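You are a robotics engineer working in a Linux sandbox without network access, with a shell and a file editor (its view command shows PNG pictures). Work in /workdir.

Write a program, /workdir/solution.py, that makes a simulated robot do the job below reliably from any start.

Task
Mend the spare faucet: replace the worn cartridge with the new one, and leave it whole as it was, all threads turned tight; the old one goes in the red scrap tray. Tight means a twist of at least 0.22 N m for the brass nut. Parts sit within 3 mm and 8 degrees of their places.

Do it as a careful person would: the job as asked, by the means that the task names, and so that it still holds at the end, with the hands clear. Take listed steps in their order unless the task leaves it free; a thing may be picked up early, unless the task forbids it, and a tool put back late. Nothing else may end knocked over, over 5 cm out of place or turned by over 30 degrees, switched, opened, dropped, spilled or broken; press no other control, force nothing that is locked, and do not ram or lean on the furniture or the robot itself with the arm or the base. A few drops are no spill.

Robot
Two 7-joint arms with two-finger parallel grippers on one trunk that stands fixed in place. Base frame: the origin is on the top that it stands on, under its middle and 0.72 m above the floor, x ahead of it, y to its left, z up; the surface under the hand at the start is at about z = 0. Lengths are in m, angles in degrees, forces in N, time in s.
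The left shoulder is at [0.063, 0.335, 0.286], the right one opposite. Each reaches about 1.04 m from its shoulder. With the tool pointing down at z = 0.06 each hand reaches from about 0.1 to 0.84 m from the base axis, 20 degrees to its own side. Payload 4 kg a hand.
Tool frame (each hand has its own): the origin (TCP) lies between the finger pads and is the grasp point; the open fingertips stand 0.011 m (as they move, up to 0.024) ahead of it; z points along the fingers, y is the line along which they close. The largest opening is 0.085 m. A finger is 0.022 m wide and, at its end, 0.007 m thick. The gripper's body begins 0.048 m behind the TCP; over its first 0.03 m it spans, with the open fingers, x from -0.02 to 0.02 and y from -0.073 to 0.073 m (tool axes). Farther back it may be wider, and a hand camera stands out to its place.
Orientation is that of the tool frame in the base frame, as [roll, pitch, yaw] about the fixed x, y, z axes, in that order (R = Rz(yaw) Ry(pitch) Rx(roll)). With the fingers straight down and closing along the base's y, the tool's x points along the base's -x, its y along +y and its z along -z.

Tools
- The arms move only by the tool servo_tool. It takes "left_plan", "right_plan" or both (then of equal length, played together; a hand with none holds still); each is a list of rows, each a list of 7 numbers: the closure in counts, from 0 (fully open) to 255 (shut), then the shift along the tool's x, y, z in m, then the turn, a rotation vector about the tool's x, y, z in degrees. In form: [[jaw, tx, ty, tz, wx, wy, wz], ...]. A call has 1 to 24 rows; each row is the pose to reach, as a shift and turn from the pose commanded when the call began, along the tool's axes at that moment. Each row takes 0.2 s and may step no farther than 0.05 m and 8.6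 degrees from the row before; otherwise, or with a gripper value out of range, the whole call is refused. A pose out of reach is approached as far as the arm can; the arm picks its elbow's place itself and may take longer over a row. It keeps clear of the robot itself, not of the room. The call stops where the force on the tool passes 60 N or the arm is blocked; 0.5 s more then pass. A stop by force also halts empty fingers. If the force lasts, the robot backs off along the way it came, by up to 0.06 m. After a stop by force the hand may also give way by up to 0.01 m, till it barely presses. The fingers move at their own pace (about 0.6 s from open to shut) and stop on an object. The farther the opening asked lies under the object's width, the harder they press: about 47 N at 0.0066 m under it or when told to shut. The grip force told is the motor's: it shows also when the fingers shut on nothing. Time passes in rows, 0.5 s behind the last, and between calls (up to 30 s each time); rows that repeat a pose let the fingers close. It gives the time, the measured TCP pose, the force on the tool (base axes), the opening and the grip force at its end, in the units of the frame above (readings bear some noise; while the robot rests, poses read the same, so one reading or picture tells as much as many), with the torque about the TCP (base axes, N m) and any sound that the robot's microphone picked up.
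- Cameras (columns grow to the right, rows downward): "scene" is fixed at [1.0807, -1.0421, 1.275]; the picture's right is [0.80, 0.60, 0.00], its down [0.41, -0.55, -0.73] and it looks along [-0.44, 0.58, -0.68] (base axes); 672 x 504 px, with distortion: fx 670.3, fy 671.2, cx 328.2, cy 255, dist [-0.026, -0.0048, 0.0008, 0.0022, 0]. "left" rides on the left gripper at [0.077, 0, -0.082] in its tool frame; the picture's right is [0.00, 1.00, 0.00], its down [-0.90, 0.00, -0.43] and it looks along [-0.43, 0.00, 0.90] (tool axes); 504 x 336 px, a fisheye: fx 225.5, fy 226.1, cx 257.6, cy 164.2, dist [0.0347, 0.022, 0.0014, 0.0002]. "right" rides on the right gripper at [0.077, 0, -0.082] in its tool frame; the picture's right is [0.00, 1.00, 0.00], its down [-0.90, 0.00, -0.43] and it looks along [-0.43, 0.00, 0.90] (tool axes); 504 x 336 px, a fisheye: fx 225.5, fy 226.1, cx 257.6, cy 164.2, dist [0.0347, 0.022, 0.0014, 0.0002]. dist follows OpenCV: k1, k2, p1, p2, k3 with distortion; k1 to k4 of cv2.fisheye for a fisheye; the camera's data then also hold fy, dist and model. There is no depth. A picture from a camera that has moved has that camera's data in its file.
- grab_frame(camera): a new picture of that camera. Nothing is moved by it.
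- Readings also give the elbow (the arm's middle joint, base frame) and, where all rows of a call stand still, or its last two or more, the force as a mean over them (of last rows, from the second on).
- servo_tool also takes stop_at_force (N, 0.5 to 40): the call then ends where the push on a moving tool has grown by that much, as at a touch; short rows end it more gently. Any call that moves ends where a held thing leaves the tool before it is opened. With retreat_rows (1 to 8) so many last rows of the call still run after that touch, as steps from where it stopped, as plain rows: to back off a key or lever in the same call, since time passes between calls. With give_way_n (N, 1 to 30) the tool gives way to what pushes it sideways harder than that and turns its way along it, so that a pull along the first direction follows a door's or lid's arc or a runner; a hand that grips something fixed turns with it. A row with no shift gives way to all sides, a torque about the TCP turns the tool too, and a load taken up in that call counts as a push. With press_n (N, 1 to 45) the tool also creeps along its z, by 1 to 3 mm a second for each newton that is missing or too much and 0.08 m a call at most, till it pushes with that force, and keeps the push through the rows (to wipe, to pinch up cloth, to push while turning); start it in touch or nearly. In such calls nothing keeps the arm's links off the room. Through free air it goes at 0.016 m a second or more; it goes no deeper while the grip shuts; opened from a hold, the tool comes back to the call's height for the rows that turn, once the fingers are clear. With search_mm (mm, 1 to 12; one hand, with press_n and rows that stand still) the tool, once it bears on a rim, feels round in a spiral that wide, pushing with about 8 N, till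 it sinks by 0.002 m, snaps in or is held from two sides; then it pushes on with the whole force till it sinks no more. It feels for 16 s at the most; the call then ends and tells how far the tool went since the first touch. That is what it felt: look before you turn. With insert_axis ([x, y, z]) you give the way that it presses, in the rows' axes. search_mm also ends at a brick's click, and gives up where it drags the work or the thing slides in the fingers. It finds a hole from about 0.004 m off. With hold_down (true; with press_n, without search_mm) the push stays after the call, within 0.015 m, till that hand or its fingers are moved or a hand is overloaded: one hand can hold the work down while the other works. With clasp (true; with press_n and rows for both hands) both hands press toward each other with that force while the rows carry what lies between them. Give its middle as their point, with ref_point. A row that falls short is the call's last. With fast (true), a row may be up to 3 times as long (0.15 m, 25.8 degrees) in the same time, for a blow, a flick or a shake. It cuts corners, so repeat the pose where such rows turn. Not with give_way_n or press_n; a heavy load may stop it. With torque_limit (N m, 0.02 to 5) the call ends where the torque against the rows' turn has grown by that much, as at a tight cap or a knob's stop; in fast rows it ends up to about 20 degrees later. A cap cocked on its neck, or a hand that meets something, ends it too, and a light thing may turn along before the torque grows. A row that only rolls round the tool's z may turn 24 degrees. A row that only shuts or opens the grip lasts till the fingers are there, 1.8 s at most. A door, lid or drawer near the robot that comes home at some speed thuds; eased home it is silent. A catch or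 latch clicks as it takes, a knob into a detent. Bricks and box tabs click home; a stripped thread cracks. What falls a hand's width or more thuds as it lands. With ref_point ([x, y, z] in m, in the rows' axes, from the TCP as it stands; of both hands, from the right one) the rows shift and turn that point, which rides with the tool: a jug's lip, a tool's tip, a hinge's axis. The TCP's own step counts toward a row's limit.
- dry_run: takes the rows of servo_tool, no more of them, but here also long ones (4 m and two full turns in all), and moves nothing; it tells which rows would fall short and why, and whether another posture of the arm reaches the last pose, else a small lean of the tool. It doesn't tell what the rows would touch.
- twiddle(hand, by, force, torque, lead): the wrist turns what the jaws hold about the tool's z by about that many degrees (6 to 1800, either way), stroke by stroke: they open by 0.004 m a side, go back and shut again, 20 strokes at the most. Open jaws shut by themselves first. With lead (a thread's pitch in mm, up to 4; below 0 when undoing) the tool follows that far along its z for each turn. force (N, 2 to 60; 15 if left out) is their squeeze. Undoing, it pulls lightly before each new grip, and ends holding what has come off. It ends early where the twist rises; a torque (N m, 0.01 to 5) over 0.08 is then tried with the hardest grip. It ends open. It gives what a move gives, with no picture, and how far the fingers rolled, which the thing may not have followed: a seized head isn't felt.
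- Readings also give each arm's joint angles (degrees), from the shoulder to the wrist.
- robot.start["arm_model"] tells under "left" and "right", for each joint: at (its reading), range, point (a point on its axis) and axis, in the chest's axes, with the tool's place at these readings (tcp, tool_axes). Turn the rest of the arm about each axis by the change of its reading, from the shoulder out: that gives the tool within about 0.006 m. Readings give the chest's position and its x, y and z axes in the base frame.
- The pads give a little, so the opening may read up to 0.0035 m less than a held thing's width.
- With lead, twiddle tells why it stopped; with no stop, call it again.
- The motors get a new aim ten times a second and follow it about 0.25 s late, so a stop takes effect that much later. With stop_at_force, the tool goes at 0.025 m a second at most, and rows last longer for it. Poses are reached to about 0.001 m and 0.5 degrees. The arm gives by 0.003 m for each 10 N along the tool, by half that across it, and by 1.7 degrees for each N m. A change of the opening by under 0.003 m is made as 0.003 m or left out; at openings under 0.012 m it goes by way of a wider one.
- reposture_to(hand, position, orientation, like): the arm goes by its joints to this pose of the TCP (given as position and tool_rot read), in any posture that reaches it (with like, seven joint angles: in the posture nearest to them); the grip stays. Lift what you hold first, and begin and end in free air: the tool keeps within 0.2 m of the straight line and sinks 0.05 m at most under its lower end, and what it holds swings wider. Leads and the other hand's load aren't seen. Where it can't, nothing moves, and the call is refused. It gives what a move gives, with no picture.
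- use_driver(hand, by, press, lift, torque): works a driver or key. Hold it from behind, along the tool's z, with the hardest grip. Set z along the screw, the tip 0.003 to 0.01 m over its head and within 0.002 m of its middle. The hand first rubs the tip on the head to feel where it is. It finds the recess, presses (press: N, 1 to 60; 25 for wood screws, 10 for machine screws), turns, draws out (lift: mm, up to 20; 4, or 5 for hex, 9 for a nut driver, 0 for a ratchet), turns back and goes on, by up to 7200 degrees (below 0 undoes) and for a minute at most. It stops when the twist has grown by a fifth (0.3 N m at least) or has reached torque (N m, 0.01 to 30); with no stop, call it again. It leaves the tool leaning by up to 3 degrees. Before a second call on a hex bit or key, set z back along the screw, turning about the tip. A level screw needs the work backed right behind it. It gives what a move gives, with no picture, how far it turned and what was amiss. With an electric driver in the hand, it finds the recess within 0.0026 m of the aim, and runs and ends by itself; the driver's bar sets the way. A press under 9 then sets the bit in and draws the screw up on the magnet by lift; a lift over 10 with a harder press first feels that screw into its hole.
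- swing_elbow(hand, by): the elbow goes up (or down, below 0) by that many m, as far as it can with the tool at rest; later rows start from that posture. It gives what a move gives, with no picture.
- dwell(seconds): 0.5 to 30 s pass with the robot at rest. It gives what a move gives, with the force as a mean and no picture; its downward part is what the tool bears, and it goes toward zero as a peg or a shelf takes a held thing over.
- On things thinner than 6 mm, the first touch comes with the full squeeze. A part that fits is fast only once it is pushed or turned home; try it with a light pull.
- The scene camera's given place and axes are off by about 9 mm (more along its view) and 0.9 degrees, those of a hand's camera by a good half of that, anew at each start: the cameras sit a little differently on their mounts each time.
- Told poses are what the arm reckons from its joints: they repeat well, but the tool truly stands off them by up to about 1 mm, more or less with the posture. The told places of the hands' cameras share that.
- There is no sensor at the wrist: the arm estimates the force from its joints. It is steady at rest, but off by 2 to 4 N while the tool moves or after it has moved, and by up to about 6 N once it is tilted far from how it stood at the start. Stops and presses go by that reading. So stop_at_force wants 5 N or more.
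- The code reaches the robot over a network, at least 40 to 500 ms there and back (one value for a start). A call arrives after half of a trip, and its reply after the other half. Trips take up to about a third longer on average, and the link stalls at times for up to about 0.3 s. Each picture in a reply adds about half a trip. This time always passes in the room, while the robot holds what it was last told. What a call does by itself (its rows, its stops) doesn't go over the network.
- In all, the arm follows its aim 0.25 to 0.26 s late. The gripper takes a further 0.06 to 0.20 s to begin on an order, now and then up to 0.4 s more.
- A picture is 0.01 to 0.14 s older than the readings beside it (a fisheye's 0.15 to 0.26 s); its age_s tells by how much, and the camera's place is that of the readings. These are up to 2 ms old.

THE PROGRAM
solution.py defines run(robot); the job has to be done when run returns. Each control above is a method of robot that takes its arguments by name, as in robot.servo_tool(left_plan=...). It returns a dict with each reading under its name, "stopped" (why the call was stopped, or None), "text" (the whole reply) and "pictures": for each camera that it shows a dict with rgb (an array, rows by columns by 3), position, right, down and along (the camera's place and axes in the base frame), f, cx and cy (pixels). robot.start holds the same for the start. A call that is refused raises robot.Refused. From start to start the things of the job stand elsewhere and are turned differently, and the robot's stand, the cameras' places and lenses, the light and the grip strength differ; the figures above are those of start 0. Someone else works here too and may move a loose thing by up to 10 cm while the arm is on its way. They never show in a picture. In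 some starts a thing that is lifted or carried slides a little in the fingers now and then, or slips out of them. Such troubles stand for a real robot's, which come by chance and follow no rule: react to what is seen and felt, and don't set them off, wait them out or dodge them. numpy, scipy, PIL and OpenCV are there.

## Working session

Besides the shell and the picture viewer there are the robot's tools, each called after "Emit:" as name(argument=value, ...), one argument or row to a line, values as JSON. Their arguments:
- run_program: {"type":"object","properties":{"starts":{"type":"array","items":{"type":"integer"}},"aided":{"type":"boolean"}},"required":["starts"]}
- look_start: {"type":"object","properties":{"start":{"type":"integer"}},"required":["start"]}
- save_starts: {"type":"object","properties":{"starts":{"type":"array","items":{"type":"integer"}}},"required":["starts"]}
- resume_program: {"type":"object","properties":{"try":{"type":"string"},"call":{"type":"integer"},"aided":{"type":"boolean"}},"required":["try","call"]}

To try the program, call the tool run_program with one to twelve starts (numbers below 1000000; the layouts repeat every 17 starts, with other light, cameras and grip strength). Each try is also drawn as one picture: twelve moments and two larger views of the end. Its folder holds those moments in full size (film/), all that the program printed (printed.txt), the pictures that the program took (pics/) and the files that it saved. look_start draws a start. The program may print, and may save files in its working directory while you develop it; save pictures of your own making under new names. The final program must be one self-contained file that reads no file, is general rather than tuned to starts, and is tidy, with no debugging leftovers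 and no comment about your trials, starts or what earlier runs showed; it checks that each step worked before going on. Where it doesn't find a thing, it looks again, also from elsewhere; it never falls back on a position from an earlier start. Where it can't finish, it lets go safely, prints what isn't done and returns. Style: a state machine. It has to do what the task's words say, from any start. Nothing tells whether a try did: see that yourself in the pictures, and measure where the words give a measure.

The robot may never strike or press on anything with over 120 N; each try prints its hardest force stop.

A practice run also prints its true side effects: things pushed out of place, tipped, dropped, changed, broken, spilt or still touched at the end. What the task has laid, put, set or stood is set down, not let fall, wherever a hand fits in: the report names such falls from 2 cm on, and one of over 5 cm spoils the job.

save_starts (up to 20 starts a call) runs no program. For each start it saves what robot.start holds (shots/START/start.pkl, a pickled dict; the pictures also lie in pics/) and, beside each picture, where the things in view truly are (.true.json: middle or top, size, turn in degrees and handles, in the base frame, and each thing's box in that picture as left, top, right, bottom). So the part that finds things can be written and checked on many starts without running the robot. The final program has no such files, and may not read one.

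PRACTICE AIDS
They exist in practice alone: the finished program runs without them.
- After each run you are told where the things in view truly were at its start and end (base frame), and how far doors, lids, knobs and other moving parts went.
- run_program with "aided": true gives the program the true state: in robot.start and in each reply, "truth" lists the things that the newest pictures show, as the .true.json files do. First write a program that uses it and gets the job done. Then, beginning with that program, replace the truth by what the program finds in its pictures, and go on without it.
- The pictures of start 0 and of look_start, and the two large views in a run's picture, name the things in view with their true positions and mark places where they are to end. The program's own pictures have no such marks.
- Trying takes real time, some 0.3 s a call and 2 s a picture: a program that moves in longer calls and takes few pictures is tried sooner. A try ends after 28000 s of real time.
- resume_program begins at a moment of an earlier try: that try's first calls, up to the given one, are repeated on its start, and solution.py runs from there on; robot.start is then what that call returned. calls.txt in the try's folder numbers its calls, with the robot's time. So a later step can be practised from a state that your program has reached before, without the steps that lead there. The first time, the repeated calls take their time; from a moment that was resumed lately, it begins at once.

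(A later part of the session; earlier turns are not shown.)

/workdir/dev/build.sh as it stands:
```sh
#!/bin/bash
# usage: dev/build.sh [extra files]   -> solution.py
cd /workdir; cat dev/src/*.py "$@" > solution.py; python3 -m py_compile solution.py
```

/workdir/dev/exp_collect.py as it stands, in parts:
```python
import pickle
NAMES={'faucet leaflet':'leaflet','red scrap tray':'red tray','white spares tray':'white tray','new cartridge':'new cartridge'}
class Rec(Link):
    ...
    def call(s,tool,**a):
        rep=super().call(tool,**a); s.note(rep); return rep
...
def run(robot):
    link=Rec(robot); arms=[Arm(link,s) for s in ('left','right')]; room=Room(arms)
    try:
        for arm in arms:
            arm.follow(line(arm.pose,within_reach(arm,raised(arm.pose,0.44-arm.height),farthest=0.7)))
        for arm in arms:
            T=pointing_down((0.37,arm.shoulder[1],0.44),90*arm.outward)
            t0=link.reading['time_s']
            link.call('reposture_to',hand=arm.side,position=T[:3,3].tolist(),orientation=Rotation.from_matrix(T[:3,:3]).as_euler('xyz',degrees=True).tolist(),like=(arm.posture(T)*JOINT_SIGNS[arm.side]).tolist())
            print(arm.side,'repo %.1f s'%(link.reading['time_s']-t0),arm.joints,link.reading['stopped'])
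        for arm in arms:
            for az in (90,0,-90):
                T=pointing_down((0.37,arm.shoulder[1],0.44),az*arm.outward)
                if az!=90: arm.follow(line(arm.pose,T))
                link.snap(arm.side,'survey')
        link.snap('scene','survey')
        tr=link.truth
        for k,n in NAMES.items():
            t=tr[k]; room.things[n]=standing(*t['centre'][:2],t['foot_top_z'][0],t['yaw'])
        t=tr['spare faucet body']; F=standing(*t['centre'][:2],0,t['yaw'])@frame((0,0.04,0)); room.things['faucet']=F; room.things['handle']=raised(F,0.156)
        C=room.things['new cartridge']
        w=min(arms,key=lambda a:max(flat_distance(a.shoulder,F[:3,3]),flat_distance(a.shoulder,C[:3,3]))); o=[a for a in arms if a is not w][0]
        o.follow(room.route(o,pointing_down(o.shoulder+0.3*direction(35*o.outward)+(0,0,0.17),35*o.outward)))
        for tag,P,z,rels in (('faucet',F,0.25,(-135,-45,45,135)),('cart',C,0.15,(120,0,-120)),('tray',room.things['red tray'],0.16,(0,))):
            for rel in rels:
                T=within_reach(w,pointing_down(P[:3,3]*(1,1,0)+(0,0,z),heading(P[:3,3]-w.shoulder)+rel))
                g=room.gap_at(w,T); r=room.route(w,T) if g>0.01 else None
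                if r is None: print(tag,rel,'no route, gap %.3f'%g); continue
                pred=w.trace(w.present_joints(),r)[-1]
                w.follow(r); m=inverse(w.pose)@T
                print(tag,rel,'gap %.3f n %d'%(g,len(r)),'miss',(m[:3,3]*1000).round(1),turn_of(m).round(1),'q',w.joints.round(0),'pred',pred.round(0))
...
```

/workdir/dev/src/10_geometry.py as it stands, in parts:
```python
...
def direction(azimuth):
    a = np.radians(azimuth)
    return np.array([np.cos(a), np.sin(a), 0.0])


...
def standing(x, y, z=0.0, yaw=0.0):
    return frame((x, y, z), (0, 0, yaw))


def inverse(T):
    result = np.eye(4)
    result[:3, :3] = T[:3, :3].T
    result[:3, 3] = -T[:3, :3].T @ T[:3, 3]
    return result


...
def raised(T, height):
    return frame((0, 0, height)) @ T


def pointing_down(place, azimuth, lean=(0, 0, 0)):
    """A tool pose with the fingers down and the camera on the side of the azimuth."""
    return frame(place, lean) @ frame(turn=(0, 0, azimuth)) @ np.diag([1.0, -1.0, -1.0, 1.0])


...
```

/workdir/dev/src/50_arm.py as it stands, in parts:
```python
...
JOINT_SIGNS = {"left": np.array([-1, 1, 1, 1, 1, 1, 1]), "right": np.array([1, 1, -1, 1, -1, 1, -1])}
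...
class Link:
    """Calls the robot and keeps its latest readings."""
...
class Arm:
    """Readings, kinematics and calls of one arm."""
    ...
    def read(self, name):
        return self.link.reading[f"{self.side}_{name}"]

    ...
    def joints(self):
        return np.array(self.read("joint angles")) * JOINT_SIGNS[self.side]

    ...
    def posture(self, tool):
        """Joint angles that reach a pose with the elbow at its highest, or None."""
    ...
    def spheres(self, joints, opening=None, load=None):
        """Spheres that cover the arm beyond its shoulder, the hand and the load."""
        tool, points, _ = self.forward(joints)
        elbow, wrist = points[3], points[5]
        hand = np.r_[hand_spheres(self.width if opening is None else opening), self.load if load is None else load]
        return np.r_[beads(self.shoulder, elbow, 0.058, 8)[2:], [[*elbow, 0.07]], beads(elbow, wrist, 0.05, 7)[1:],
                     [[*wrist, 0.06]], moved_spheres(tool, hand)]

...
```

Emit:
run_program(
  starts=[100,101,102,103,104,105,106,107,108],
  aided=true,
)

```text
start 100: the program crashed; ended at 37 s after 15 calls; force stops 0; side effects: none; picture: runs/022_start100/film.png
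truly, at the start (base frame, m): spare faucet body middle [0.55, -0.233, 0.066], turned -10.0 degrees; new cartridge middle [0.07, -0.125, 0.045], turned -19.0 degrees; chrome dome middle [0.557, -0.193, 0.143], turned -10.0 degrees; chrome handle middle [0.551, -0.228, 0.173], turned -10.0 degrees; fct scrap top [0.3, -0.076, 0.004], turned -113.0 degrees; faucet leaflet middle [0.464, 0.237, 0.133], turned -2.0 degrees; red scrap tray middle [0.3, -0.076, 0.018], turned -113.0 degrees
truly, at the end (base frame, m): spare faucet body middle [0.55, -0.233, 0.066], turned -10.0 degrees; new cartridge middle [0.07, -0.125, 0.045], turned -19.0 degrees; chrome dome middle [0.557, -0.193, 0.143], turned -10.0 degrees; chrome handle middle [0.551, -0.228, 0.173], turned -10.0 degrees; fct scrap top [0.3, -0.076, 0.004], turned -113.0 degrees; faucet leaflet middle [0.464, 0.237, 0.133], turned -2.0 degrees
left repo 12.6 s [ -8.   -0.5   8.2  82.6   0.   97.8 -89.5] None
right repo 3.7 s [ 13.9  -0.6 -14.   82.8  -0.1  97.8  89.9] None
Traceback (most recent call last):
  File "solution.py", line 470, in run
    t=tr[k]; room.things[n]=standing(*t['centre'][:2],t['foot_top_z'][0],t['yaw'])
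      ~~^^^
KeyError: 'white spares tray'

start 101: the program crashed; ended at 49 s after 15 calls; force stops 0; side effects: none; picture: runs/022_start101/film.png
truly, at the start (base frame, m): spare faucet body middle [0.562, -0.172, 0.066], turned -29.0 degrees; new cartridge middle [0.078, -0.129, 0.045], turned -10.0 degrees; chrome dome middle [0.581, -0.137, 0.143], turned -29.0 degrees; chrome handle middle [0.564, -0.168, 0.173], turned -29.0 degrees; fct scrap top [0.257, -0.119, 0.004], turned 133.0 degrees; faucet leaflet middle [0.445, 0.139, 0.133], turned -6.0 degrees; red scrap tray middle [0.257, -0.119, 0.018], turned 133.0 degrees
truly, at the end (base frame, m): spare faucet body middle [0.562, -0.172, 0.066], turned -29.0 degrees; new cartridge middle [0.078, -0.129, 0.045], turned -10.0 degrees; chrome dome middle [0.581, -0.137, 0.143], turned -29.0 degrees; chrome handle middle [0.564, -0.168, 0.173], turned -29.0 degrees; fct scrap top [0.257, -0.119, 0.004], turned 133.0 degrees; faucet leaflet middle [0.445, 0.139, 0.133], turned -6.0 degrees
left repo 12.5 s [ -7.5  -0.6   7.5  82.7   0.2  97.7 -89.9] None
right repo 12.5 s [ 10.9  -0.4 -11.2  82.5  -0.   98.   89.5] None
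Traceback (most recent call last):
  File "solution.py", line 470, in run
    t=tr[k]; room.things[n]=standing(*t['centre'][:2],t['foot_top_z'][0],t['yaw'])
      ~~^^^
KeyError: 'white spares tray'

start 102: the program crashed; ended at 48 s after 15 calls; force stops 0; side effects: none; picture: runs/022_start102/film.png
truly, at the start (base frame, m): spare faucet body middle [0.559, -0.135, 0.066], turned -25.0 degrees; new cartridge middle [0.165, -0.122, 0.045], turned 6.0 degrees; chrome dome middle [0.576, -0.098, 0.143], turned -25.0 degrees; chrome handle middle [0.561, -0.13, 0.173], turned -25.0 degrees; fct scrap top [0.343, -0.167, 0.004], turned 87.0 degrees; faucet leaflet middle [0.364, 0.235, 0.133], turned -20.0 degrees; red scrap tray middle [0.343, -0.167, 0.018], turned 87.0 degrees
truly, at the end (base frame, m): spare faucet body middle [0.559, -0.135, 0.066], turned -25.0 degrees; new cartridge middle [0.165, -0.122, 0.045], turned 6.0 degrees; chrome dome middle [0.576, -0.098, 0.143], turned -25.0 degrees; chrome handle middle [0.561, -0.13, 0.173], turned -25.0 degrees; fct scrap top [0.343, -0.167, 0.004], turned 87.0 degrees; faucet leaflet middle [0.364, 0.235, 0.133], turned -20.0 degrees
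left repo 12.6 s [-10.2  -0.5  10.4  82.7   0.   97.8 -89.7] None
right repo 12.4 s [ 15.7  -0.6 -15.8  82.6  -0.3  98.   89.7] None
Traceback (most recent call last):
  File "solution.py", line 470, in run
    t=tr[k]; room.things[n]=standing(*t['centre'][:2],t['foot_top_z'][0],t['yaw'])
      ~~^^^
KeyError: 'white spares tray'

start 103: the program crashed; ended at 36 s after 15 calls; force stops 0; side effects: none; picture: runs/022_start103/film.png
truly, at the start (base frame, m): spare faucet body middle [0.253, -0.237, 0.066], turned -57.0 degrees; new cartridge middle [0.18, 0.22, 0.045], turned -94.0 degrees; chrome dome middle [0.286, -0.215, 0.143], turned -57.0 degrees; chrome handle middle [0.257, -0.234, 0.173], turned -57.0 degrees; fct scrap top [0.158, 0.052, 0.004], turned -23.0 degrees; faucet leaflet middle [0.549, -0.047, 0.133], turned -78.0 degrees; red scrap tray middle [0.158, 0.052, 0.018], turned -23.0 degrees
truly, at the end (base frame, m): spare faucet body middle [0.253, -0.237, 0.066], turned -57.0 degrees; new cartridge middle [0.18, 0.22, 0.045], turned -94.0 degrees; chrome dome middle [0.286, -0.215, 0.143], turned -57.0 degrees; chrome handle middle [0.257, -0.234, 0.173], turned -57.0 degrees; fct scrap top [0.158, 0.052, 0.004], turned -23.0 degrees
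left repo 12.0 s [-10.2  -0.5  10.5  82.6  -0.1  97.8 -89.7] None
right repo 4.0 s [-8.3  0.   8.1 82.2 -0.  97.8 89.6] None
Traceback (most recent call last):
  File "solution.py", line 470, in run
    t=tr[k]; room.things[n]=standing(*t['centre'][:2],t['foot_top_z'][0],t['yaw'])
      ~~^^^
KeyError: 'white spares tray'

start 104: the program crashed; ended at 34 s after 15 calls; force stops 0; side effects: none; picture: runs/022_start104/film.png
truly, at the start (base frame, m): spare faucet body middle [0.208, -0.156, 0.066], turned -86.0 degrees; new cartridge middle [0.171, 0.217, 0.045], turned -104.0 degrees; chrome dome middle [0.248, -0.153, 0.143], turned -86.0 degrees; chrome handle middle [0.212, -0.155, 0.173], turned -86.0 degrees; fct scrap top [0.136, 0.059, 0.004], turned -85.0 degrees; faucet leaflet middle [0.494, 0.084, 0.133], turned -105.0 degrees
truly, at the end (base frame, m): spare faucet body middle [0.208, -0.156, 0.066], turned -86.0 degrees; new cartridge middle [0.171, 0.217, 0.045], turned -104.0 degrees; chrome dome middle [0.248, -0.153, 0.143], turned -86.0 degrees; chrome handle middle [0.212, -0.155, 0.173], turned -86.0 degrees; fct scrap top [0.136, 0.059, 0.004], turned -85.0 degrees; faucet leaflet middle [0.494, 0.084, 0.133], turned -105.0 degrees
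left repo 11.9 s [-10.4  -0.6  10.5  82.7   0.   97.8 -89.6] None
right repo 3.4 s [ 9.6 -0.6 -9.5 82.7 -0.2 97.8 90. ] None
Traceback (most recent call last):
  File "solution.py", line 470, in run
    t=tr[k]; room.things[n]=standing(*t['centre'][:2],t['foot_top_z'][0],t['yaw'])
      ~~^^^
KeyError: 'red scrap tray'

start 105: the program ran to its end; ended at 50 s after 17 calls; force stops 0; side effects: none; picture: runs/022_start105/film.png
truly, at the start (base frame, m): spare faucet body middle [0.631, -0.067, 0.066], turned -27.0 degrees; new cartridge middle [0.226, -0.117, 0.045], turned -6.0 degrees; chrome dome middle [0.649, -0.031, 0.143], turned -27.0 degrees; chrome handle middle [0.633, -0.063, 0.173], turned -27.0 degrees; fct scrap top [0.408, -0.14, 0.004], turned 99.0 degrees; faucet leaflet middle [0.461, 0.246, 0.133], turned 5.0 degrees; red scrap tray middle [0.408, -0.14, 0.018], turned 99.0 degrees; white spares tray middle [0.224, -0.117, 0.006], turned -6.0 degrees
truly, at the end (base frame, m): spare faucet body middle [0.631, -0.067, 0.066], turned -27.0 degrees; new cartridge middle [0.226, -0.117, 0.045], turned -6.0 degrees; chrome dome middle [0.649, -0.031, 0.143], turned -27.0 degrees; chrome handle middle [0.633, -0.063, 0.173], turned -27.0 degrees; fct scrap top [0.408, -0.14, 0.004], turned 99.0 degrees
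left repo 12.3 s [-13.2  -0.6  13.3  82.7   0.2  97.9 -89.9] None
right repo 12.7 s [ 1.1 -0.3 -1.6 82.5  0.2 97.7 89.2] None
faucet -135 no route, gap 0.004
faucet -45 no route, gap 0.004
faucet 45 no route, gap 0.004
faucet 135 no route, gap 0.004
cart 120 no route, gap 0.004
cart 0 no route, gap 0.004
cart -120 no route, gap 0.004
tray 0 no route, gap 0.004

start 106: the program crashed; ended at 46 s after 15 calls; force stops 0; side effects: none; picture: runs/022_start106/film.png
truly, at the start (base frame, m): spare faucet body middle [0.249, 0.138, 0.066], turned -107.0 degrees; new cartridge middle [0.735, 0.121, 0.045], turned -159.0 degrees; chrome dome middle [0.288, 0.126, 0.143], turned -107.0 degrees; chrome handle middle [0.254, 0.137, 0.173], turned -107.0 degrees; fct scrap top [0.471, 0.165, 0.004], turned -90.0 degrees; faucet leaflet middle [0.441, -0.201, 0.133], turned 170.0 degrees; red scrap tray middle [0.471, 0.165, 0.018], turned -90.0 degrees
truly, at the end (base frame, m): spare faucet body middle [0.249, 0.138, 0.066], turned -107.0 degrees; new cartridge middle [0.735, 0.121, 0.045], turned -159.0 degrees; chrome dome middle [0.288, 0.126, 0.143], turned -107.0 degrees; chrome handle middle [0.254, 0.137, 0.173], turned -107.0 degrees; fct scrap top [0.471, 0.165, 0.004], turned -90.0 degrees; faucet leaflet middle [0.441, -0.201, 0.133], turned 170.0 degrees
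truly, parts that move: first nail slides from 0 (shut) to 17 (open) mm: 0 at the start, 0 to 0 on the way, 0 at the end
left repo 13.3 s [-10.9  -0.5  10.9  82.6   0.2  97.9 -89.8] None
right repo 12.5 s [ 5.9 -0.4 -5.9 82.6 -0.2 97.8 89.9] None
Traceback (most recent call last):
  File "solution.py", line 470, in run
    t=tr[k]; room.things[n]=standing(*t['centre'][:2],t['foot_top_z'][0],t['yaw'])
      ~~^^^
KeyError: 'white spares tray'

start 107: the program ran to its end; ended at 51 s after 17 calls; force stops 0; side effects: none; picture: runs/022_start107/film.png
truly, at the start (base frame, m): spare faucet body middle [0.692, -0.097, 0.066], turned 35.0 degrees; new cartridge middle [0.232, -0.127, 0.045], turned -3.0 degrees; chrome dome middle [0.669, -0.064, 0.143], turned 35.0 degrees; chrome handle middle [0.689, -0.093, 0.173], turned 35.0 degrees; fct scrap top [0.411, -0.035, 0.004], turned 170.0 degrees; faucet leaflet middle [0.489, 0.236, 0.133], turned -1.0 degrees; red scrap tray middle [0.411, -0.035, 0.018], turned 170.0 degrees; white spares tray middle [0.23, -0.127, 0.006], turned -3.0 degrees
truly, at the end (base frame, m): spare faucet body middle [0.692, -0.097, 0.066], turned 35.0 degrees; new cartridge middle [0.232, -0.127, 0.045], turned -3.0 degrees; chrome dome middle [0.669, -0.064, 0.143], turned 35.0 degrees; chrome handle middle [0.689, -0.093, 0.173], turned 35.0 degrees; fct scrap top [0.411, -0.035, 0.004], turned 170.0 degrees
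left repo 12.3 s [ -9.3  -0.5   9.4  82.6   0.1  97.9 -89.6] None
right repo 12.9 s [-15.5   0.4  15.6  81.8  -0.2  98.   89.9] None
faucet -135 no route, gap 0.004
faucet -45 no route, gap 0.004
faucet 45 no route, gap 0.004
faucet 135 no route, gap 0.004
cart 120 no route, gap 0.004
cart 0 no route, gap 0.004
cart -120 no route, gap 0.004
tray 0 no route, gap 0.004

start 108: the program crashed; ended at 43 s after 15 calls; force stops 0; side effects: none; picture: runs/022_start108/film.png
truly, at the start (base frame, m): spare faucet body middle [0.227, -0.124, 0.066], turned -137.0 degrees; new cartridge middle [0.189, 0.321, 0.045], turned -78.0 degrees; chrome dome middle [0.254, -0.153, 0.143], turned -137.0 degrees; chrome handle middle [0.23, -0.127, 0.173], turned -137.0 degrees; fct scrap top [0.155, 0.144, 0.004], turned -36.0 degrees; faucet leaflet middle [0.547, -0.01, 0.133], turned -76.0 degrees
truly, at the end (base frame, m): spare faucet body middle [0.227, -0.124, 0.066], turned -137.0 degrees; new cartridge middle [0.189, 0.321, 0.045], turned -78.0 degrees; chrome dome middle [0.254, -0.153, 0.143], turned -137.0 degrees; chrome handle middle [0.23, -0.127, 0.173], turned -137.0 degrees; fct scrap top [0.155, 0.144, 0.004], turned -36.0 degrees
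left repo 12.4 s [ -5.4  -0.3   5.5  82.5   0.1  97.9 -89.7] None
right repo 12.2 s [ 18.6  -0.7 -19.   82.8   0.1  97.9  89.6] None
Traceback (most recent call last):
  File "solution.py", line 470, in run
    t=tr[k]; room.things[n]=standing(*t['centre'][:2],t['foot_top_z'][0],t['yaw'])
      ~~^^^
KeyError: 'red scrap tray'
```

```bash
cd /workdir; sed -i 's/beads(self.shoulder, elbow, 0.058, 8)\[2:\]/beads(self.shoulder, elbow, 0.058, 8)[3:]/' dev/src/50_arm.py
python3 - <<'E'
s=open('dev/exp_collect.py').read()
s=s.replace("NAMES={'faucet leaflet':'leaflet','red scrap tray':'red tray','white spares tray':'white tray','new cartridge':'new cartridge'}","NAMES={'faucet leaflet':'leaflet','new cartridge':'new cartridge'}")
s=s.replace("        C=room.things['new cartridge']\n","        C=room.things['new cartridge']; room.things['white tray']=raised(C,-0.004); t=tr['fct scrap']; room.things['red tray']=standing(*t['top'][:2],0,t['yaw'])\n")
s=s.replace("(0.37,arm.shoulder[1],0.44)","(0.47,arm.shoulder[1],0.43)").replace("0.3*direction(35*o.outward)+(0,0,0.17)","0.4*direction(30*o.outward)+(0,0,0.17)")
open('dev/exp_collect.py','w').write(s)
E
dev/build.sh dev/exp_collect.py
```

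```text
(no output)
```

Emit:
run_program(
  starts=[100,101,102,103,104,105,106,107,108],
  aided=true,
)

```text
start 100: the program ran to its end; ended at 94 s after 38 calls; force stops 0; side effects: none; picture: runs/023_start100/film.png
truly, at the start (base frame, m): spare faucet body middle [0.55, -0.233, 0.066], turned -10.0 degrees; new cartridge middle [0.07, -0.125, 0.045], turned -19.0 degrees; chrome dome middle [0.557, -0.193, 0.143], turned -10.0 degrees; chrome handle middle [0.551, -0.228, 0.173], turned -10.0 degrees; fct scrap top [0.3, -0.076, 0.004], turned -113.0 degrees; faucet leaflet middle [0.464, 0.237, 0.133], turned -2.0 degrees; red scrap tray middle [0.3, -0.076, 0.018], turned -113.0 degrees
truly, at the end (base frame, m): spare faucet body middle [0.55, -0.233, 0.066], turned -10.0 degrees; new cartridge middle [0.07, -0.125, 0.045], turned -19.0 degrees; chrome dome middle [0.557, -0.193, 0.143], turned -10.0 degrees; chrome handle middle [0.551, -0.228, 0.173], turned -10.0 degrees; fct scrap top [0.3, -0.076, 0.004], turned -113.0 degrees; red scrap tray middle [0.3, -0.076, 0.018], turned -113.0 degrees; white spares tray middle [0.069, -0.125, 0.006], turned -19.0 degrees; faucet leaflet middle [0.464, 0.237, 0.133], turned -2.0 degrees; pine drawer box middle [0.53, 0.77, 0.179], turned 0.0 degrees
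truly, parts that move: first nail slides from 0 (shut) to 17 (open) mm: 0 at the start, 0 to 0 on the way, 0 at the end
left repo 12.6 s [ -1.9  13.7   2.7  68.2  -0.5  98.4 -89.2] None
right repo 3.7 s [ 0.7 13.7 -1.4 68.   0.4 98.4 89.4] None
faucet -135 gap 0.052 n 43 miss [-0.3  0.2 -0.7] [-0.1  0.   0.2] q [ 21.  30.  -9.  76.   5.  74. 131.] pred [ 20.  31.  -8.  76.   4.  74. 132.]
faucet -45 gap 0.047 n 15 miss [0.4 0.6 0.6] [ 0.  -0.1 -0.2] q [ 9. 31. 10. 76. -6. 74. 50.] pred [ 8. 31. 12. 76. -6. 74. 50.]
faucet 45 gap 0.052 n 15 miss [ 1.  -0.7 -0. ] [-0.1  0.2 -0.1] q [ -3.  34.  33.  75. -18.  76. -31.] pred [ -3.  33.  32.  76. -17.  76. -31.]
   settle [-0.4  0.5 -0.1] [ 0.1 -0.3 -0.2]
   settle [-0.1  0.3  0.2] [-0.1  0.2 -0.2]
   settle [-0.  -0.3 -0.1] [-0.  -0.1  0.2]
faucet 135 gap 0.047 n 15 miss [-0.2  0.2 -0.3] [ 0.1  0.2 -0.2] q [ -13.   41.   55.   75.  -33.   80. -110.] pred [ -13.   39.   55.   76.  -32.   80. -111.]
cart 120 gap 0.036 n 31 miss [-0.4  0.7  3. ] [ 0.1 -0.4 -0.1] q [ -40.   -6.  117.  138.    9.   40. -136.] pred [ -51.   -3.  136.  139.    4.   38. -125.]
cart 0 gap 0.055 n 19 miss [0.5 0.2 0. ] [-0.  -0.2  0.3] q [-23. -16.  92. 138.  24.  44. -36.] pred [-18. -18.  90. 139.  27.  44. -35.]
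cart -120 gap 0.046 n 19 miss [0.3 0.3 0.2] [-0.2 -0.3 -0.4] q [-30. -49.  68. 138.  47.  72.  45.] pred [-29. -50.  69. 139.  49.  72.  44.]
tray 0 gap 0.064 n 18 miss [-1.  1. -1.] [-0.2  0.3  0.4] q [-89. -31. 113. 115.  34.  57. -40.] pred [-87. -29. 115. 117.  33.  54. -36.]

start 101: the program ran to its end; ended at 85 s after 27 calls; force stops 0; side effects: none; picture: runs/023_start101/film.png
truly, at the start (base frame, m): spare faucet body middle [0.562, -0.172, 0.066], turned -29.0 degrees; new cartridge middle [0.078, -0.129, 0.045], turned -10.0 degrees; chrome dome middle [0.581, -0.137, 0.143], turned -29.0 degrees; chrome handle middle [0.564, -0.168, 0.173], turned -29.0 degrees; fct scrap top [0.257, -0.119, 0.004], turned 133.0 degrees; faucet leaflet middle [0.445, 0.139, 0.133], turned -6.0 degrees; red scrap tray middle [0.257, -0.119, 0.018], turned 133.0 degrees
truly, at the end (base frame, m): spare faucet body middle [0.562, -0.172, 0.066], turned -29.0 degrees; new cartridge middle [0.078, -0.129, 0.045], turned -10.0 degrees; chrome dome middle [0.581, -0.137, 0.143], turned -29.0 degrees; chrome handle middle [0.564, -0.168, 0.173], turned -29.0 degrees; fct scrap top [0.257, -0.119, 0.004], turned 133.0 degrees; red scrap tray middle [0.257, -0.119, 0.018], turned 133.0 degrees; white spares tray middle [0.076, -0.129, 0.006], turned -10.0 degrees; faucet leaflet middle [0.445, 0.139, 0.133], turned -6.0 degrees; pine drawer box middle [0.53, 0.77, 0.179], turned 0.0 degrees
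left repo 12.6 s [ -1.3  13.6   2.1  68.1  -0.5  98.4 -89.4] None
right repo 12.4 s [ 1.3 13.6 -1.7 68.3  0.1 98.2 89.7] None
faucet -135 no route, gap 0.053
faucet -45 no route, gap 0.047
faucet 45 no route, gap 0.053
faucet 135 no route, gap 0.047
cart 120 gap 0.036 n 35 miss [-0.7  1.8 -0.5] [-0.4 -0.3  0.1] q [ -28.  -14.   97.  138.   20.   43. -151.] pred [ -21.  -21.   88.  139.   30.   46. -160.]
cart 0 gap 0.064 n 19 miss [ 0.  -0.2 -0.4] [ 0.2 -0.3 -0.1] q [-30. -45.  70. 138.  46.  68. -73.] pred [-30. -47.  71. 139.  48.  69. -73.]
cart -120 gap 0.053 n 19 miss [ 0.4  0.2 -0.4] [0.  0.2 0. ] q [-45. -70.  53. 138.  49.  98.  22.] pred [-46. -74.  51. 139.  50. 101.  20.]
tray 0 gap 0.064 n 25 miss [0.2 0.6 0.5] [-0.  -0.  -0.3] q [-76. -30.  97. 125.  37.  57. -48.] pred [-73. -33.  94. 127.  41.  58. -49.]

start 102: the program ran to its end; ended at 81 s after 26 calls; force stops 0; side effects: none; picture: runs/023_start102/film.png
truly, at the start (base frame, m): spare faucet body middle [0.559, -0.135, 0.066], turned -25.0 degrees; new cartridge middle [0.165, -0.122, 0.045], turned 6.0 degrees; chrome dome middle [0.576, -0.098, 0.143], turned -25.0 degrees; chrome handle middle [0.561, -0.13, 0.173], turned -25.0 degrees; fct scrap top [0.343, -0.167, 0.004], turned 87.0 degrees; faucet leaflet middle [0.364, 0.235, 0.133], turned -20.0 degrees; red scrap tray middle [0.343, -0.167, 0.018], turned 87.0 degrees
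truly, at the end (base frame, m): spare faucet body middle [0.559, -0.135, 0.066], turned -25.0 degrees; new cartridge middle [0.165, -0.122, 0.045], turned 6.0 degrees; chrome dome middle [0.576, -0.098, 0.143], turned -25.0 degrees; chrome handle middle [0.561, -0.13, 0.173], turned -25.0 degrees; fct scrap top [0.343, -0.167, 0.004], turned 87.0 degrees; red scrap tray middle [0.343, -0.167, 0.018], turned 87.0 degrees; white spares tray middle [0.164, -0.123, 0.006], turned 6.0 degrees; pine drawer box middle [0.58, 0.77, 0.179], turned 0.0 degrees; faucet leaflet middle [0.364, 0.235, 0.133], turned -20.0 degrees
truly, parts that move: first nail slides from 0 (shut) to 17 (open) mm: 0 at the start, 0 to 0 on the way, 0 at the end
left repo 12.6 s [  0.7  13.7  -0.7  68.2   0.2  98.3 -89.9] None
right repo 12.5 s [ 0.9 13.6 -1.4 68.1  0.3 98.4 89.4] None
faucet -135 no route, gap 0.053
faucet -45 no route, gap 0.047
faucet 45 no route, gap 0.053
faucet 135 no route, gap 0.047
cart 120 gap 0.063 n 33 miss [-0.7 -0.   0.6] [-0.2 -0.  -0. ] q [  8.  13.  63. 135. -18.  41. -99.] pred [  2.  12.  70. 136. -18.  41. -98.]
cart 0 gap 0.063 n 19 miss [-0.2  0.1 -0. ] [-0.3 -0.1  0.1] q [ 28.   7.  37. 136.  -7.  39.   7.] pred [ 26.   6.  41. 136.  -7.  39.   8.]
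cart -120 gap 0.063 n 19 miss [-0.2 -0.2 -0.1] [-0.2 -0.2 -0.1] q [ 44.   6.  21. 136.  -4.  39. 124.] pred [ 42.   5.  23. 136.  -3.  39. 124.]
tray 0 gap 0.064 n 18 miss [-0.9  0.1 -0.3] [-0.1  0.3  0.2] q [ 12.  16.  21. 120.  -8.  45.   8.] pred [ 13.  15.  20. 121.  -7.  45.   8.]

start 103: the program ran to its end; ended at 81 s after 34 calls; force stops 0; side effects: none; picture: runs/023_start103/film.png
truly, at the start (base frame, m): spare faucet body middle [0.253, -0.237, 0.066], turned -57.0 degrees; new cartridge middle [0.18, 0.22, 0.045], turned -94.0 degrees; chrome dome middle [0.286, -0.215, 0.143], turned -57.0 degrees; chrome handle middle [0.257, -0.234, 0.173], turned -57.0 degrees; fct scrap top [0.158, 0.052, 0.004], turned -23.0 degrees; faucet leaflet middle [0.549, -0.047, 0.133], turned -78.0 degrees; red scrap tray middle [0.158, 0.052, 0.018], turned -23.0 degrees
truly, at the end (base frame, m): spare faucet body middle [0.253, -0.237, 0.066], turned -57.0 degrees; new cartridge middle [0.18, 0.22, 0.045], turned -94.0 degrees; chrome dome middle [0.286, -0.215, 0.143], turned -57.0 degrees; chrome handle middle [0.257, -0.234, 0.173], turned -57.0 degrees; fct scrap top [0.158, 0.052, 0.004], turned -23.0 degrees; red scrap tray middle [0.158, 0.052, 0.018], turned -23.0 degrees; white spares tray middle [0.18, 0.221, 0.006], turned -94.0 degrees; faucet leaflet middle [0.549, -0.047, 0.133], turned -78.0 degrees
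left repo 12.0 s [ -0.7  13.5   1.6  68.2  -0.6  98.3 -89. ] None
right repo 4.0 s [-1.2 13.6  1.4 68.2 -0.3 98.3 90.3] None
faucet -135 gap 0.050 n 41 miss [-0.5 -0.8 -0. ] [ 0.2  0.  -0.1] q [ -6.  -3.  31. 120.   2.  62. 132.] pred [ -8.  -4.  33. 121.   2.  62. 132.]
faucet -45 gap 0.050 n 15 miss [ 0.  -0.   0.2] [-0.  -0.1  0. ] q [ -1.  -3.  26. 120.   1.  62.  42.] pred [ -1.  -4.  26. 121.   2.  62.  42.]
faucet 45 gap 0.050 n 15 miss [-0.2 -0.1 -0. ] [ 0.2  0.1 -0.1] q [  4.  -3.  22. 120.   1.  62. -47.] pred [  4.  -4.  21. 121.   1.  62. -47.]
   settle [-0.1 -0.2 -0.1] [-0.3 -0.  -0.2]
   settle [-0.2 -0.1 -0.1] [0.2 0.1 0.3]
   settle [-0.2 -0.2 -0.1] [-0.3 -0.1 -0.2]
faucet 135 gap 0.050 n 15 miss [0.  0.3 0.5] [0.1 0.1 0.1] q [   9.   -3.   17.  121.    1.   62. -137.] pred [   9.   -3.   17.  121.    1.   62. -137.]
cart 120 gap 0.036 n 29 miss [ 0.7 -0.2 -0. ] [-0.2  0.1 -0.1] q [  59.   47.   36.   73.  -28.   68. -100.] pred [  60.   46.   35.   74.  -27.   68. -101.]
cart 0 no route, gap 0.036
cart -120 no route, gap 0.030
tray 0 gap 0.056 n 23 miss [ 0.3  0.1 -0.1] [-0.1 -0.1 -0.1] q [ 69.  22.   9. 109.  -4.  49.   4.] pred [ 69.  22.   9. 109.  -4.  49.   4.]

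start 104: the program ran to its end; ended at 85 s after 38 calls; force stops 0; side effects: none; picture: runs/023_start104/film.png
truly, at the start (base frame, m): spare faucet body middle [0.208, -0.156, 0.066], turned -86.0 degrees; new cartridge middle [0.171, 0.217, 0.045], turned -104.0 degrees; chrome dome middle [0.248, -0.153, 0.143], turned -86.0 degrees; chrome handle middle [0.212, -0.155, 0.173], turned -86.0 degrees; fct scrap top [0.136, 0.059, 0.004], turned -85.0 degrees; faucet leaflet middle [0.494, 0.084, 0.133], turned -105.0 degrees
truly, at the end (base frame, m): spare faucet body middle [0.208, -0.156, 0.066], turned -86.0 degrees; new cartridge middle [0.171, 0.217, 0.045], turned -104.0 degrees; chrome dome middle [0.248, -0.153, 0.143], turned -86.0 degrees; chrome handle middle [0.212, -0.155, 0.173], turned -86.0 degrees; fct scrap top [0.136, 0.059, 0.004], turned -85.0 degrees; red scrap tray middle [0.136, 0.059, 0.018], turned -85.0 degrees; white spares tray middle [0.171, 0.218, 0.006], turned -104.0 degrees; faucet leaflet middle [0.494, 0.084, 0.133], turned -105.0 degrees
left repo 11.9 s [  0.4  13.7  -0.3  68.1   0.1  98.3 -89.8] None
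right repo 3.4 s [ 0.1 13.7 -0.4 68.1  0.2 98.4 89.7] None
faucet -135 gap 0.051 n 35 miss [ 0.4 -0.3 -0.4] [ 0.1 -0.   0.2] q [-41.  41. -54.  74.  33.  81. 110.] pred [-40.  40. -55.  75.  32.  81. 110.]
faucet -45 gap 0.048 n 15 miss [-0.6 -0.5  0.3] [ 0.1  0.  -0.1] q [-51.  35. -32.  74.  18.  76.  31.] pred [-50.  34. -33.  75.  18.  76.  31.]
faucet 45 gap 0.051 n 15 miss [-0.7  0.1 -0.1] [ 0.1  0.  -0.1] q [-62.  32. -10.  75.   6.  74. -49.] pred [-62.  31. -11.  75.   6.  74. -49.]
   settle [-0.   0.7 -0.1] [ 0.1  0.  -0.2]
   settle [ 0.5 -0.2 -0.5] [ 0.1  0.  -0.2]
   settle [-0.3 -1.   1. ] [ 0.1 -0.   0.3]
faucet 135 gap 0.048 n 15 miss [-0.8 -0.2 -0.2] [-0.1 -0.4 -0.3] q [ -75.   31.   11.   75.   -6.   74. -130.] pred [ -75.   31.   11.   75.   -6.   74. -131.]
cart 120 gap 0.057 n 26 miss [ 0.7  1.6 -1.6] [ 0.2 -0.   0.2] q [ -62.    2.   17.  140.   -1.   38. -119.] pred [ -67.    3.   23.  139.   -2.   38. -118.]
cart 0 gap 0.064 n 19 miss [-0.3 -0.3  0.2] [-0.1 -0.1  0.2] q [-54.   2.   9. 140.  -0.  38.   0.] pred [-56.   3.  11. 139.  -1.  38.   1.]
cart -120 gap 0.057 n 19 miss [-0.1 -0.1 -0.1] [ 0.1 -0.1 -0.3] q [-46.   2.   0. 139.  -0.  38. 121.] pred [-48.   2.   3. 139.  -0.  38. 120.]
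tray 0 gap 0.037 n 19 miss [-0.6  0.9  0.7] [ 0.1 -0.1  0.4] q [-72.   9.  -2. 128.   0.  43.  -0.] pred [-70.   9.  -5. 128.   1.  43.  -1.]

start 105: the program ran to its end; ended at 71 s after 26 calls; force stops 0; side effects: none; picture: runs/023_start105/film.png
truly, at the start (base frame, m): spare faucet body middle [0.631, -0.067, 0.066], turned -27.0 degrees; new cartridge middle [0.226, -0.117, 0.045], turned -6.0 degrees; chrome dome middle [0.649, -0.031, 0.143], turned -27.0 degrees; chrome handle middle [0.633, -0.063, 0.173], turned -27.0 degrees; fct scrap top [0.408, -0.14, 0.004], turned 99.0 degrees; faucet leaflet middle [0.461, 0.246, 0.133], turned 5.0 degrees; red scrap tray middle [0.408, -0.14, 0.018], turned 99.0 degrees; white spares tray middle [0.224, -0.117, 0.006], turned -6.0 degrees
truly, at the end (base frame, m): spare faucet body middle [0.631, -0.067, 0.066], turned -27.0 degrees; new cartridge middle [0.226, -0.117, 0.045], turned -6.0 degrees; chrome dome middle [0.649, -0.031, 0.143], turned -27.0 degrees; chrome handle middle [0.633, -0.063, 0.173], turned -27.0 degrees; fct scrap top [0.408, -0.14, 0.004], turned 99.0 degrees; red scrap tray middle [0.408, -0.14, 0.018], turned 99.0 degrees; white spares tray middle [0.224, -0.117, 0.006], turned -6.0 degrees; faucet leaflet middle [0.461, 0.246, 0.133], turned 5.0 degrees; pine drawer box middle [0.63, 0.77, 0.179], turned 0.0 degrees
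truly, parts that move: first nail slides from 0 (shut) to 17 (open) mm: 0 at the start, 0 to 0 on the way, 0 at the end
left repo 12.3 s [ -1.6  13.6   2.6  68.1  -0.6  98.4 -89. ] None
right repo 12.7 s [ 0.5 13.6 -1.1 68.2  0.4 98.3 89.3] None
faucet -135 no route, gap 0.053
faucet -45 no route, gap 0.047
faucet 45 no route, gap 0.053
faucet 135 no route, gap 0.047
cart 120 gap 0.063 n 31 miss [-0.7  1.6  0.1] [-0.1  0.   0.3] q [  10.   15.   49.  130.  -17.   42. -101.] pred [   7.   14.   53.  131.  -17.   42. -100.]
cart 0 gap 0.063 n 19 miss [-0.5 -0.3  0.5] [-0.3 -0.2 -0. ] q [ 31.  11.  23. 130.  -6.  40.   6.] pred [ 30.  10.  25. 131.  -7.  40.   8.]
cart -120 gap 0.063 n 19 miss [ 0.5 -0.4 -0.2] [ 0.1 -0.1 -0.2] q [ 49.  10.   3. 131.  -1.  40. 121.] pred [ 49.   9.   4. 131.  -1.  40. 121.]
tray 0 gap 0.064 n 20 miss [-0.4  0.7 -0.5] [0.1 0.1 0.3] q [ 17.  23.  16. 108.  -8.  50.   8.] pred [ 17.  23.  16. 109.  -8.  49.   8.]

start 106: the program ran to its end; ended at 99 s after 38 calls; force stops 0; side effects: none; picture: runs/023_start106/film.png
truly, at the start (base frame, m): spare faucet body middle [0.249, 0.138, 0.066], turned -107.0 degrees; new cartridge middle [0.735, 0.121, 0.045], turned -159.0 degrees; chrome dome middle [0.288, 0.126, 0.143], turned -107.0 degrees; chrome handle middle [0.254, 0.137, 0.173], turned -107.0 degrees; fct scrap top [0.471, 0.165, 0.004], turned -90.0 degrees; faucet leaflet middle [0.441, -0.201, 0.133], turned 170.0 degrees; red scrap tray middle [0.471, 0.165, 0.018], turned -90.0 degrees
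truly, at the end (base frame, m): spare faucet body middle [0.249, 0.138, 0.066], turned -107.0 degrees; new cartridge middle [0.735, 0.121, 0.045], turned -159.0 degrees; chrome dome middle [0.288, 0.126, 0.143], turned -107.0 degrees; chrome handle middle [0.254, 0.137, 0.173], turned -107.0 degrees; fct scrap top [0.471, 0.165, 0.004], turned -90.0 degrees; red scrap tray middle [0.471, 0.165, 0.018], turned -90.0 degrees; second nail middle [0.371, -0.815, 0.231], slid to 0.0 (shut 0.0, open 0.017); white spares tray middle [0.736, 0.121, 0.006], turned -159.0 degrees; pine drawer box middle [0.27, -0.77, 0.179], turned 180.0 degrees; faucet leaflet middle [0.441, -0.201, 0.133], turned 170.0 degrees
truly, parts that move: second nail slides from 0 (shut) to 17 (open) mm: 0 at the start, 0 to 0 on the way, 0 at the end
left repo 13.3 s [ -1.6  13.6   2.3  68.2  -0.3  98.3 -89.4] None
right repo 12.5 s [ 1.4 13.4 -2.4 68.4  0.8 98.1 89. ] None
faucet -135 gap 0.052 n 27 miss [-0.1 -0.1  0.2] [ 0.2  0.1 -0.1] q [  1.   7. -46. 113.   6.  63. 129.] pred [  3.   5. -48. 114.   4.  63. 129.]
faucet -45 gap 0.047 n 15 miss [-0.2  0.2  0.5] [ 0.2 -0.2 -0.1] q [ -8.   6. -36. 113.   4.  62.  41.] pred [ -6.   5. -39. 114.   3.  62.  41.]
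faucet 45 gap 0.052 n 15 miss [ 0.1 -0.1  0.1] [ 0.3 -0.1  0. ] q [-15.   5. -28. 114.   2.  62. -48.] pred [-13.   4. -30. 114.   2.  62. -48.]
   settle [-0.2 -0.2  0. ] [-0.2  0.2 -0.1]
   settle [-0.2 -0.1  0.1] [-0.2  0.2 -0.1]
   settle [0.4 0.7 0.1] [ 0.  -0.5 -0.1]
faucet 135 gap 0.047 n 15 miss [ 0.1 -0.3 -0.6] [-0.1  0.   0.2] q [ -22.    5.  -21.  114.    2.   62. -137.] pred [ -20.    4.  -23.  114.    2.   62. -137.]
cart 120 gap 0.061 n 28 miss [ 0.3 -0.2  0.2] [-0.   0.1 -0.2] q [ -15.   67.  -10.   22.   10.   92. -122.] pred [ -15.   67.  -11.   22.   11.   92. -122.]
cart 0 gap 0.064 n 18 miss [0.5 0.2 0.3] [0.1 0.1 0.1] q [-13.  68. -24.  21.  22.  92.  -5.] pred [-13.  67. -23.  22.  21.  92.  -5.]
cart -120 gap 0.061 n 19 miss [-0.1 -0.2 -0.4] [ 0.1  0.2 -0.1] q [-12.  69. -33.  22.  30.  93. 114.] pred [-12.  68. -35.  22.  32.  93. 113.]
tray 0 gap 0.064 n 22 miss [-1.2 -1.4 -0.1] [-0.  -0.3  0. ] q [-11.  28. -16. 100.   9.  53.  -9.] pred [-13.  28. -12. 100.   7.  53.  -7.]

start 107: the program ran to its end; ended at 73 s after 26 calls; force stops 0; side effects: none; picture: runs/023_start107/film.png
truly, at the start (base frame, m): spare faucet body middle [0.692, -0.097, 0.066], turned 35.0 degrees; new cartridge middle [0.232, -0.127, 0.045], turned -3.0 degrees; chrome dome middle [0.669, -0.064, 0.143], turned 35.0 degrees; chrome handle middle [0.689, -0.093, 0.173], turned 35.0 degrees; fct scrap top [0.411, -0.035, 0.004], turned 170.0 degrees; faucet leaflet middle [0.489, 0.236, 0.133], turned -1.0 degrees; red scrap tray middle [0.411, -0.035, 0.018], turned 170.0 degrees; white spares tray middle [0.23, -0.127, 0.006], turned -3.0 degrees
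truly, at the end (base frame, m): spare faucet body middle [0.692, -0.097, 0.066], turned 35.0 degrees; new cartridge middle [0.232, -0.127, 0.045], turned -3.0 degrees; chrome dome middle [0.669, -0.064, 0.143], turned 35.0 degrees; chrome handle middle [0.689, -0.093, 0.173], turned 35.0 degrees; fct scrap top [0.411, -0.035, 0.004], turned 170.0 degrees; red scrap tray middle [0.411, -0.035, 0.018], turned 170.0 degrees; white spares tray middle [0.23, -0.127, 0.006], turned -3.0 degrees; faucet leaflet middle [0.489, 0.236, 0.133], turned -1.0 degrees
left repo 12.3 s [ -1.8  13.3   2.7  68.6  -0.6  97.9 -89.1] None
right repo 12.9 s [-1.7 13.7  2.3 68.1 -0.7 98.3 90.4] None
faucet -135 no route, gap 0.049
faucet -45 no route, gap 0.051
faucet 45 no route, gap 0.049
faucet 135 no route, gap 0.051
cart 120 gap 0.063 n 31 miss [-0.5  0.2 -1. ] [ 0.  -0.   0.2] q [   8.   15.   49.  130.  -17.   41. -101.] pred [   5.   14.   53.  131.  -16.   41. -100.]
cart 0 gap 0.063 n 19 miss [ 0.2 -0.2  1. ] [0.1 0.1 0.1] q [ 29.  10.  23. 131.  -6.  40.   7.] pred [ 28.  10.  25. 131.  -6.  40.   8.]
cart -120 gap 0.063 n 19 miss [ 0.2 -0.  -0.5] [-0.   0.   0.1] q [ 46.   9.   4. 131.  -1.  40. 121.] pred [ 46.   9.   5. 131.  -1.  40. 121.]
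tray 0 gap 0.064 n 21 miss [ 0.1 -1.   0.6] [-0.2  0.1 -0.2] q [ 24.  31.  23.  96. -14.  56.  12.] pred [ 24.  31.  24.  97. -15.  55.  13.]

start 108: the program ran to its end; ended at 94 s after 38 calls; force stops 0; side effects: none; picture: runs/023_start108/film.png
truly, at the start (base frame, m): spare faucet body middle [0.227, -0.124, 0.066], turned -137.0 degrees; new cartridge middle [0.189, 0.321, 0.045], turned -78.0 degrees; chrome dome middle [0.254, -0.153, 0.143], turned -137.0 degrees; chrome handle middle [0.23, -0.127, 0.173], turned -137.0 degrees; fct scrap top [0.155, 0.144, 0.004], turned -36.0 degrees; faucet leaflet middle [0.547, -0.01, 0.133], turned -76.0 degrees
truly, at the end (base frame, m): spare faucet body middle [0.227, -0.124, 0.066], turned -137.0 degrees; new cartridge middle [0.189, 0.321, 0.045], turned -78.0 degrees; chrome dome middle [0.254, -0.153, 0.143], turned -137.0 degrees; chrome handle middle [0.23, -0.127, 0.173], turned -137.0 degrees; fct scrap top [0.155, 0.144, 0.004], turned -36.0 degrees; red scrap tray middle [0.155, 0.144, 0.018], turned -36.0 degrees; white spares tray middle [0.189, 0.322, 0.006], turned -78.0 degrees
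left repo 12.4 s [ -1.   13.5   1.7  68.4  -0.4  98.1 -89.3] None
right repo 12.2 s [ 0.2 13.6 -0.7 68.2  0.3 98.2 89.6] None
faucet -135 gap 0.052 n 35 miss [-2.7 -0.6 -1.5] [0.2 0.1 0. ] q [-41.  41. -54.  74.  33.  81. 110.] pred [-39.  40. -56.  75.  33.  82. 110.]
faucet -45 gap 0.048 n 15 miss [-0.8 -0.6  0.9] [ 0.2  0.  -0.3] q [-51.  35. -32.  74.  18.  76.  32.] pred [-50.  34. -33.  75.  18.  76.  31.]
faucet 45 gap 0.052 n 15 miss [-0.2  0.6 -0.3] [ 0.1  0.  -0.1] q [-62.  32. -10.  74.   5.  74. -49.] pred [-62.  32. -10.  75.   6.  74. -49.]
   settle [-0.1 -0.6 -0.4] [ 0.1  0.  -0.2]
   settle [-0.3  0.5  0.5] [ 0.1 -0.   0.3]
   settle [-0.1 -0.5 -0.7] [ 0.1 -0.   0.3]
faucet 135 gap 0.048 n 15 miss [0.  0.4 0.6] [ 0.1 -0.1 -0.5] q [ -74.   31.   11.   75.   -6.   74. -130.] pred [ -74.   32.   11.   75.   -6.   74. -130.]
cart 120 gap 0.064 n 30 miss [-1.3  1.1  1.4] [ 0.3 -0.2 -0.1] q [ -48.    1.   45.  140.   -1.   39. -118.] pred [ -52.    4.   50.  139.   -5.   38. -114.]
cart 0 gap 0.064 n 19 miss [ 0.1  0.1 -0.2] [0.2 0.2 0.2] q [-39.   2.  38. 140.  -2.  39.   4.] pred [-39.   3.  37. 139.  -3.  38.   4.]
cart -120 gap 0.064 n 19 miss [-0.1  0.3 -0.3] [-0.2  0.3  0.2] q [-31.   2.  28. 140.  -1.  38. 122.] pred [-32.   3.  29. 139.  -2.  38. 123.]
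tray 0 gap 0.064 n 15 miss [ 0.7 -0.4  0.9] [ 0.1 -0.1 -0. ] q [-31.   1. -32. 138.   1.  41.   0.] pred [-57.   0.  -6. 139.   0.  41.  -0.]
```

```bash
cd /workdir; ls runs/023_start100 runs/023_start100/film; cat > dev/exp_repo.py <<'E'

def repo(arm,T):
    link=arm.link; t0=link.reading['time_s']; q0=arm.joints; q=arm.posture(T)
    link.call('reposture_to',hand=arm.side,position=T[:3,3].tolist(),orientation=Rotation.from_matrix(T[:3,:3]).as_euler('xyz',degrees=True).tolist(),like=(q*JOINT_SIGNS[arm.side]).tolist())
    m=inverse(arm.pose)@T
    print('%.1f..%.1f dt %.1f'%(t0,link.reading['time_s'],link.reading['time_s']-t0),'dq',(arm.joints-q0).round(0),'q',arm.joints.round(0),'like',q.round(0),(m[:3,3]*1000).round(1),link.reading['stopped'])
def run(robot):
    link=Link(robot); l,r=[Arm(link,s) for s in ('left','right')]
    repo(l,pointing_down((0.42,0.5,0.44),90))
    for p,az in [((0.5,-0.45,0.3),-120),((0.2,-0.1,0.2),140),((0.2,-0.1,0.2),-60),((0.21,-0.1,0.2),-60),((0.25,-0.1,0.2),-55),((0.45,-0.2,0.15),-55),((0.65,-0.03,0.25),0),((0.65,-0.03,0.25),120),((0.4,-0.14,0.15),120),((0.1,-0.1,0.2),120)]:
        repo(r,pointing_down(p,az))
    print(link.reading['text'])
E
dev/build.sh dev/exp_repo.py
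```

```text
runs/023_start100:
calls.txt
film
film.png
pics
printed.txt
recs.pkl
solution.py

runs/023_start100/film:
00_0s.png
01_16s.png
02_32s.png
03_37s.png
04_42s.png
05_48s.png
06_62s.png
07_69s.png
08_75s.png
09_82s.png
10_93s.png
11_94s.png
```

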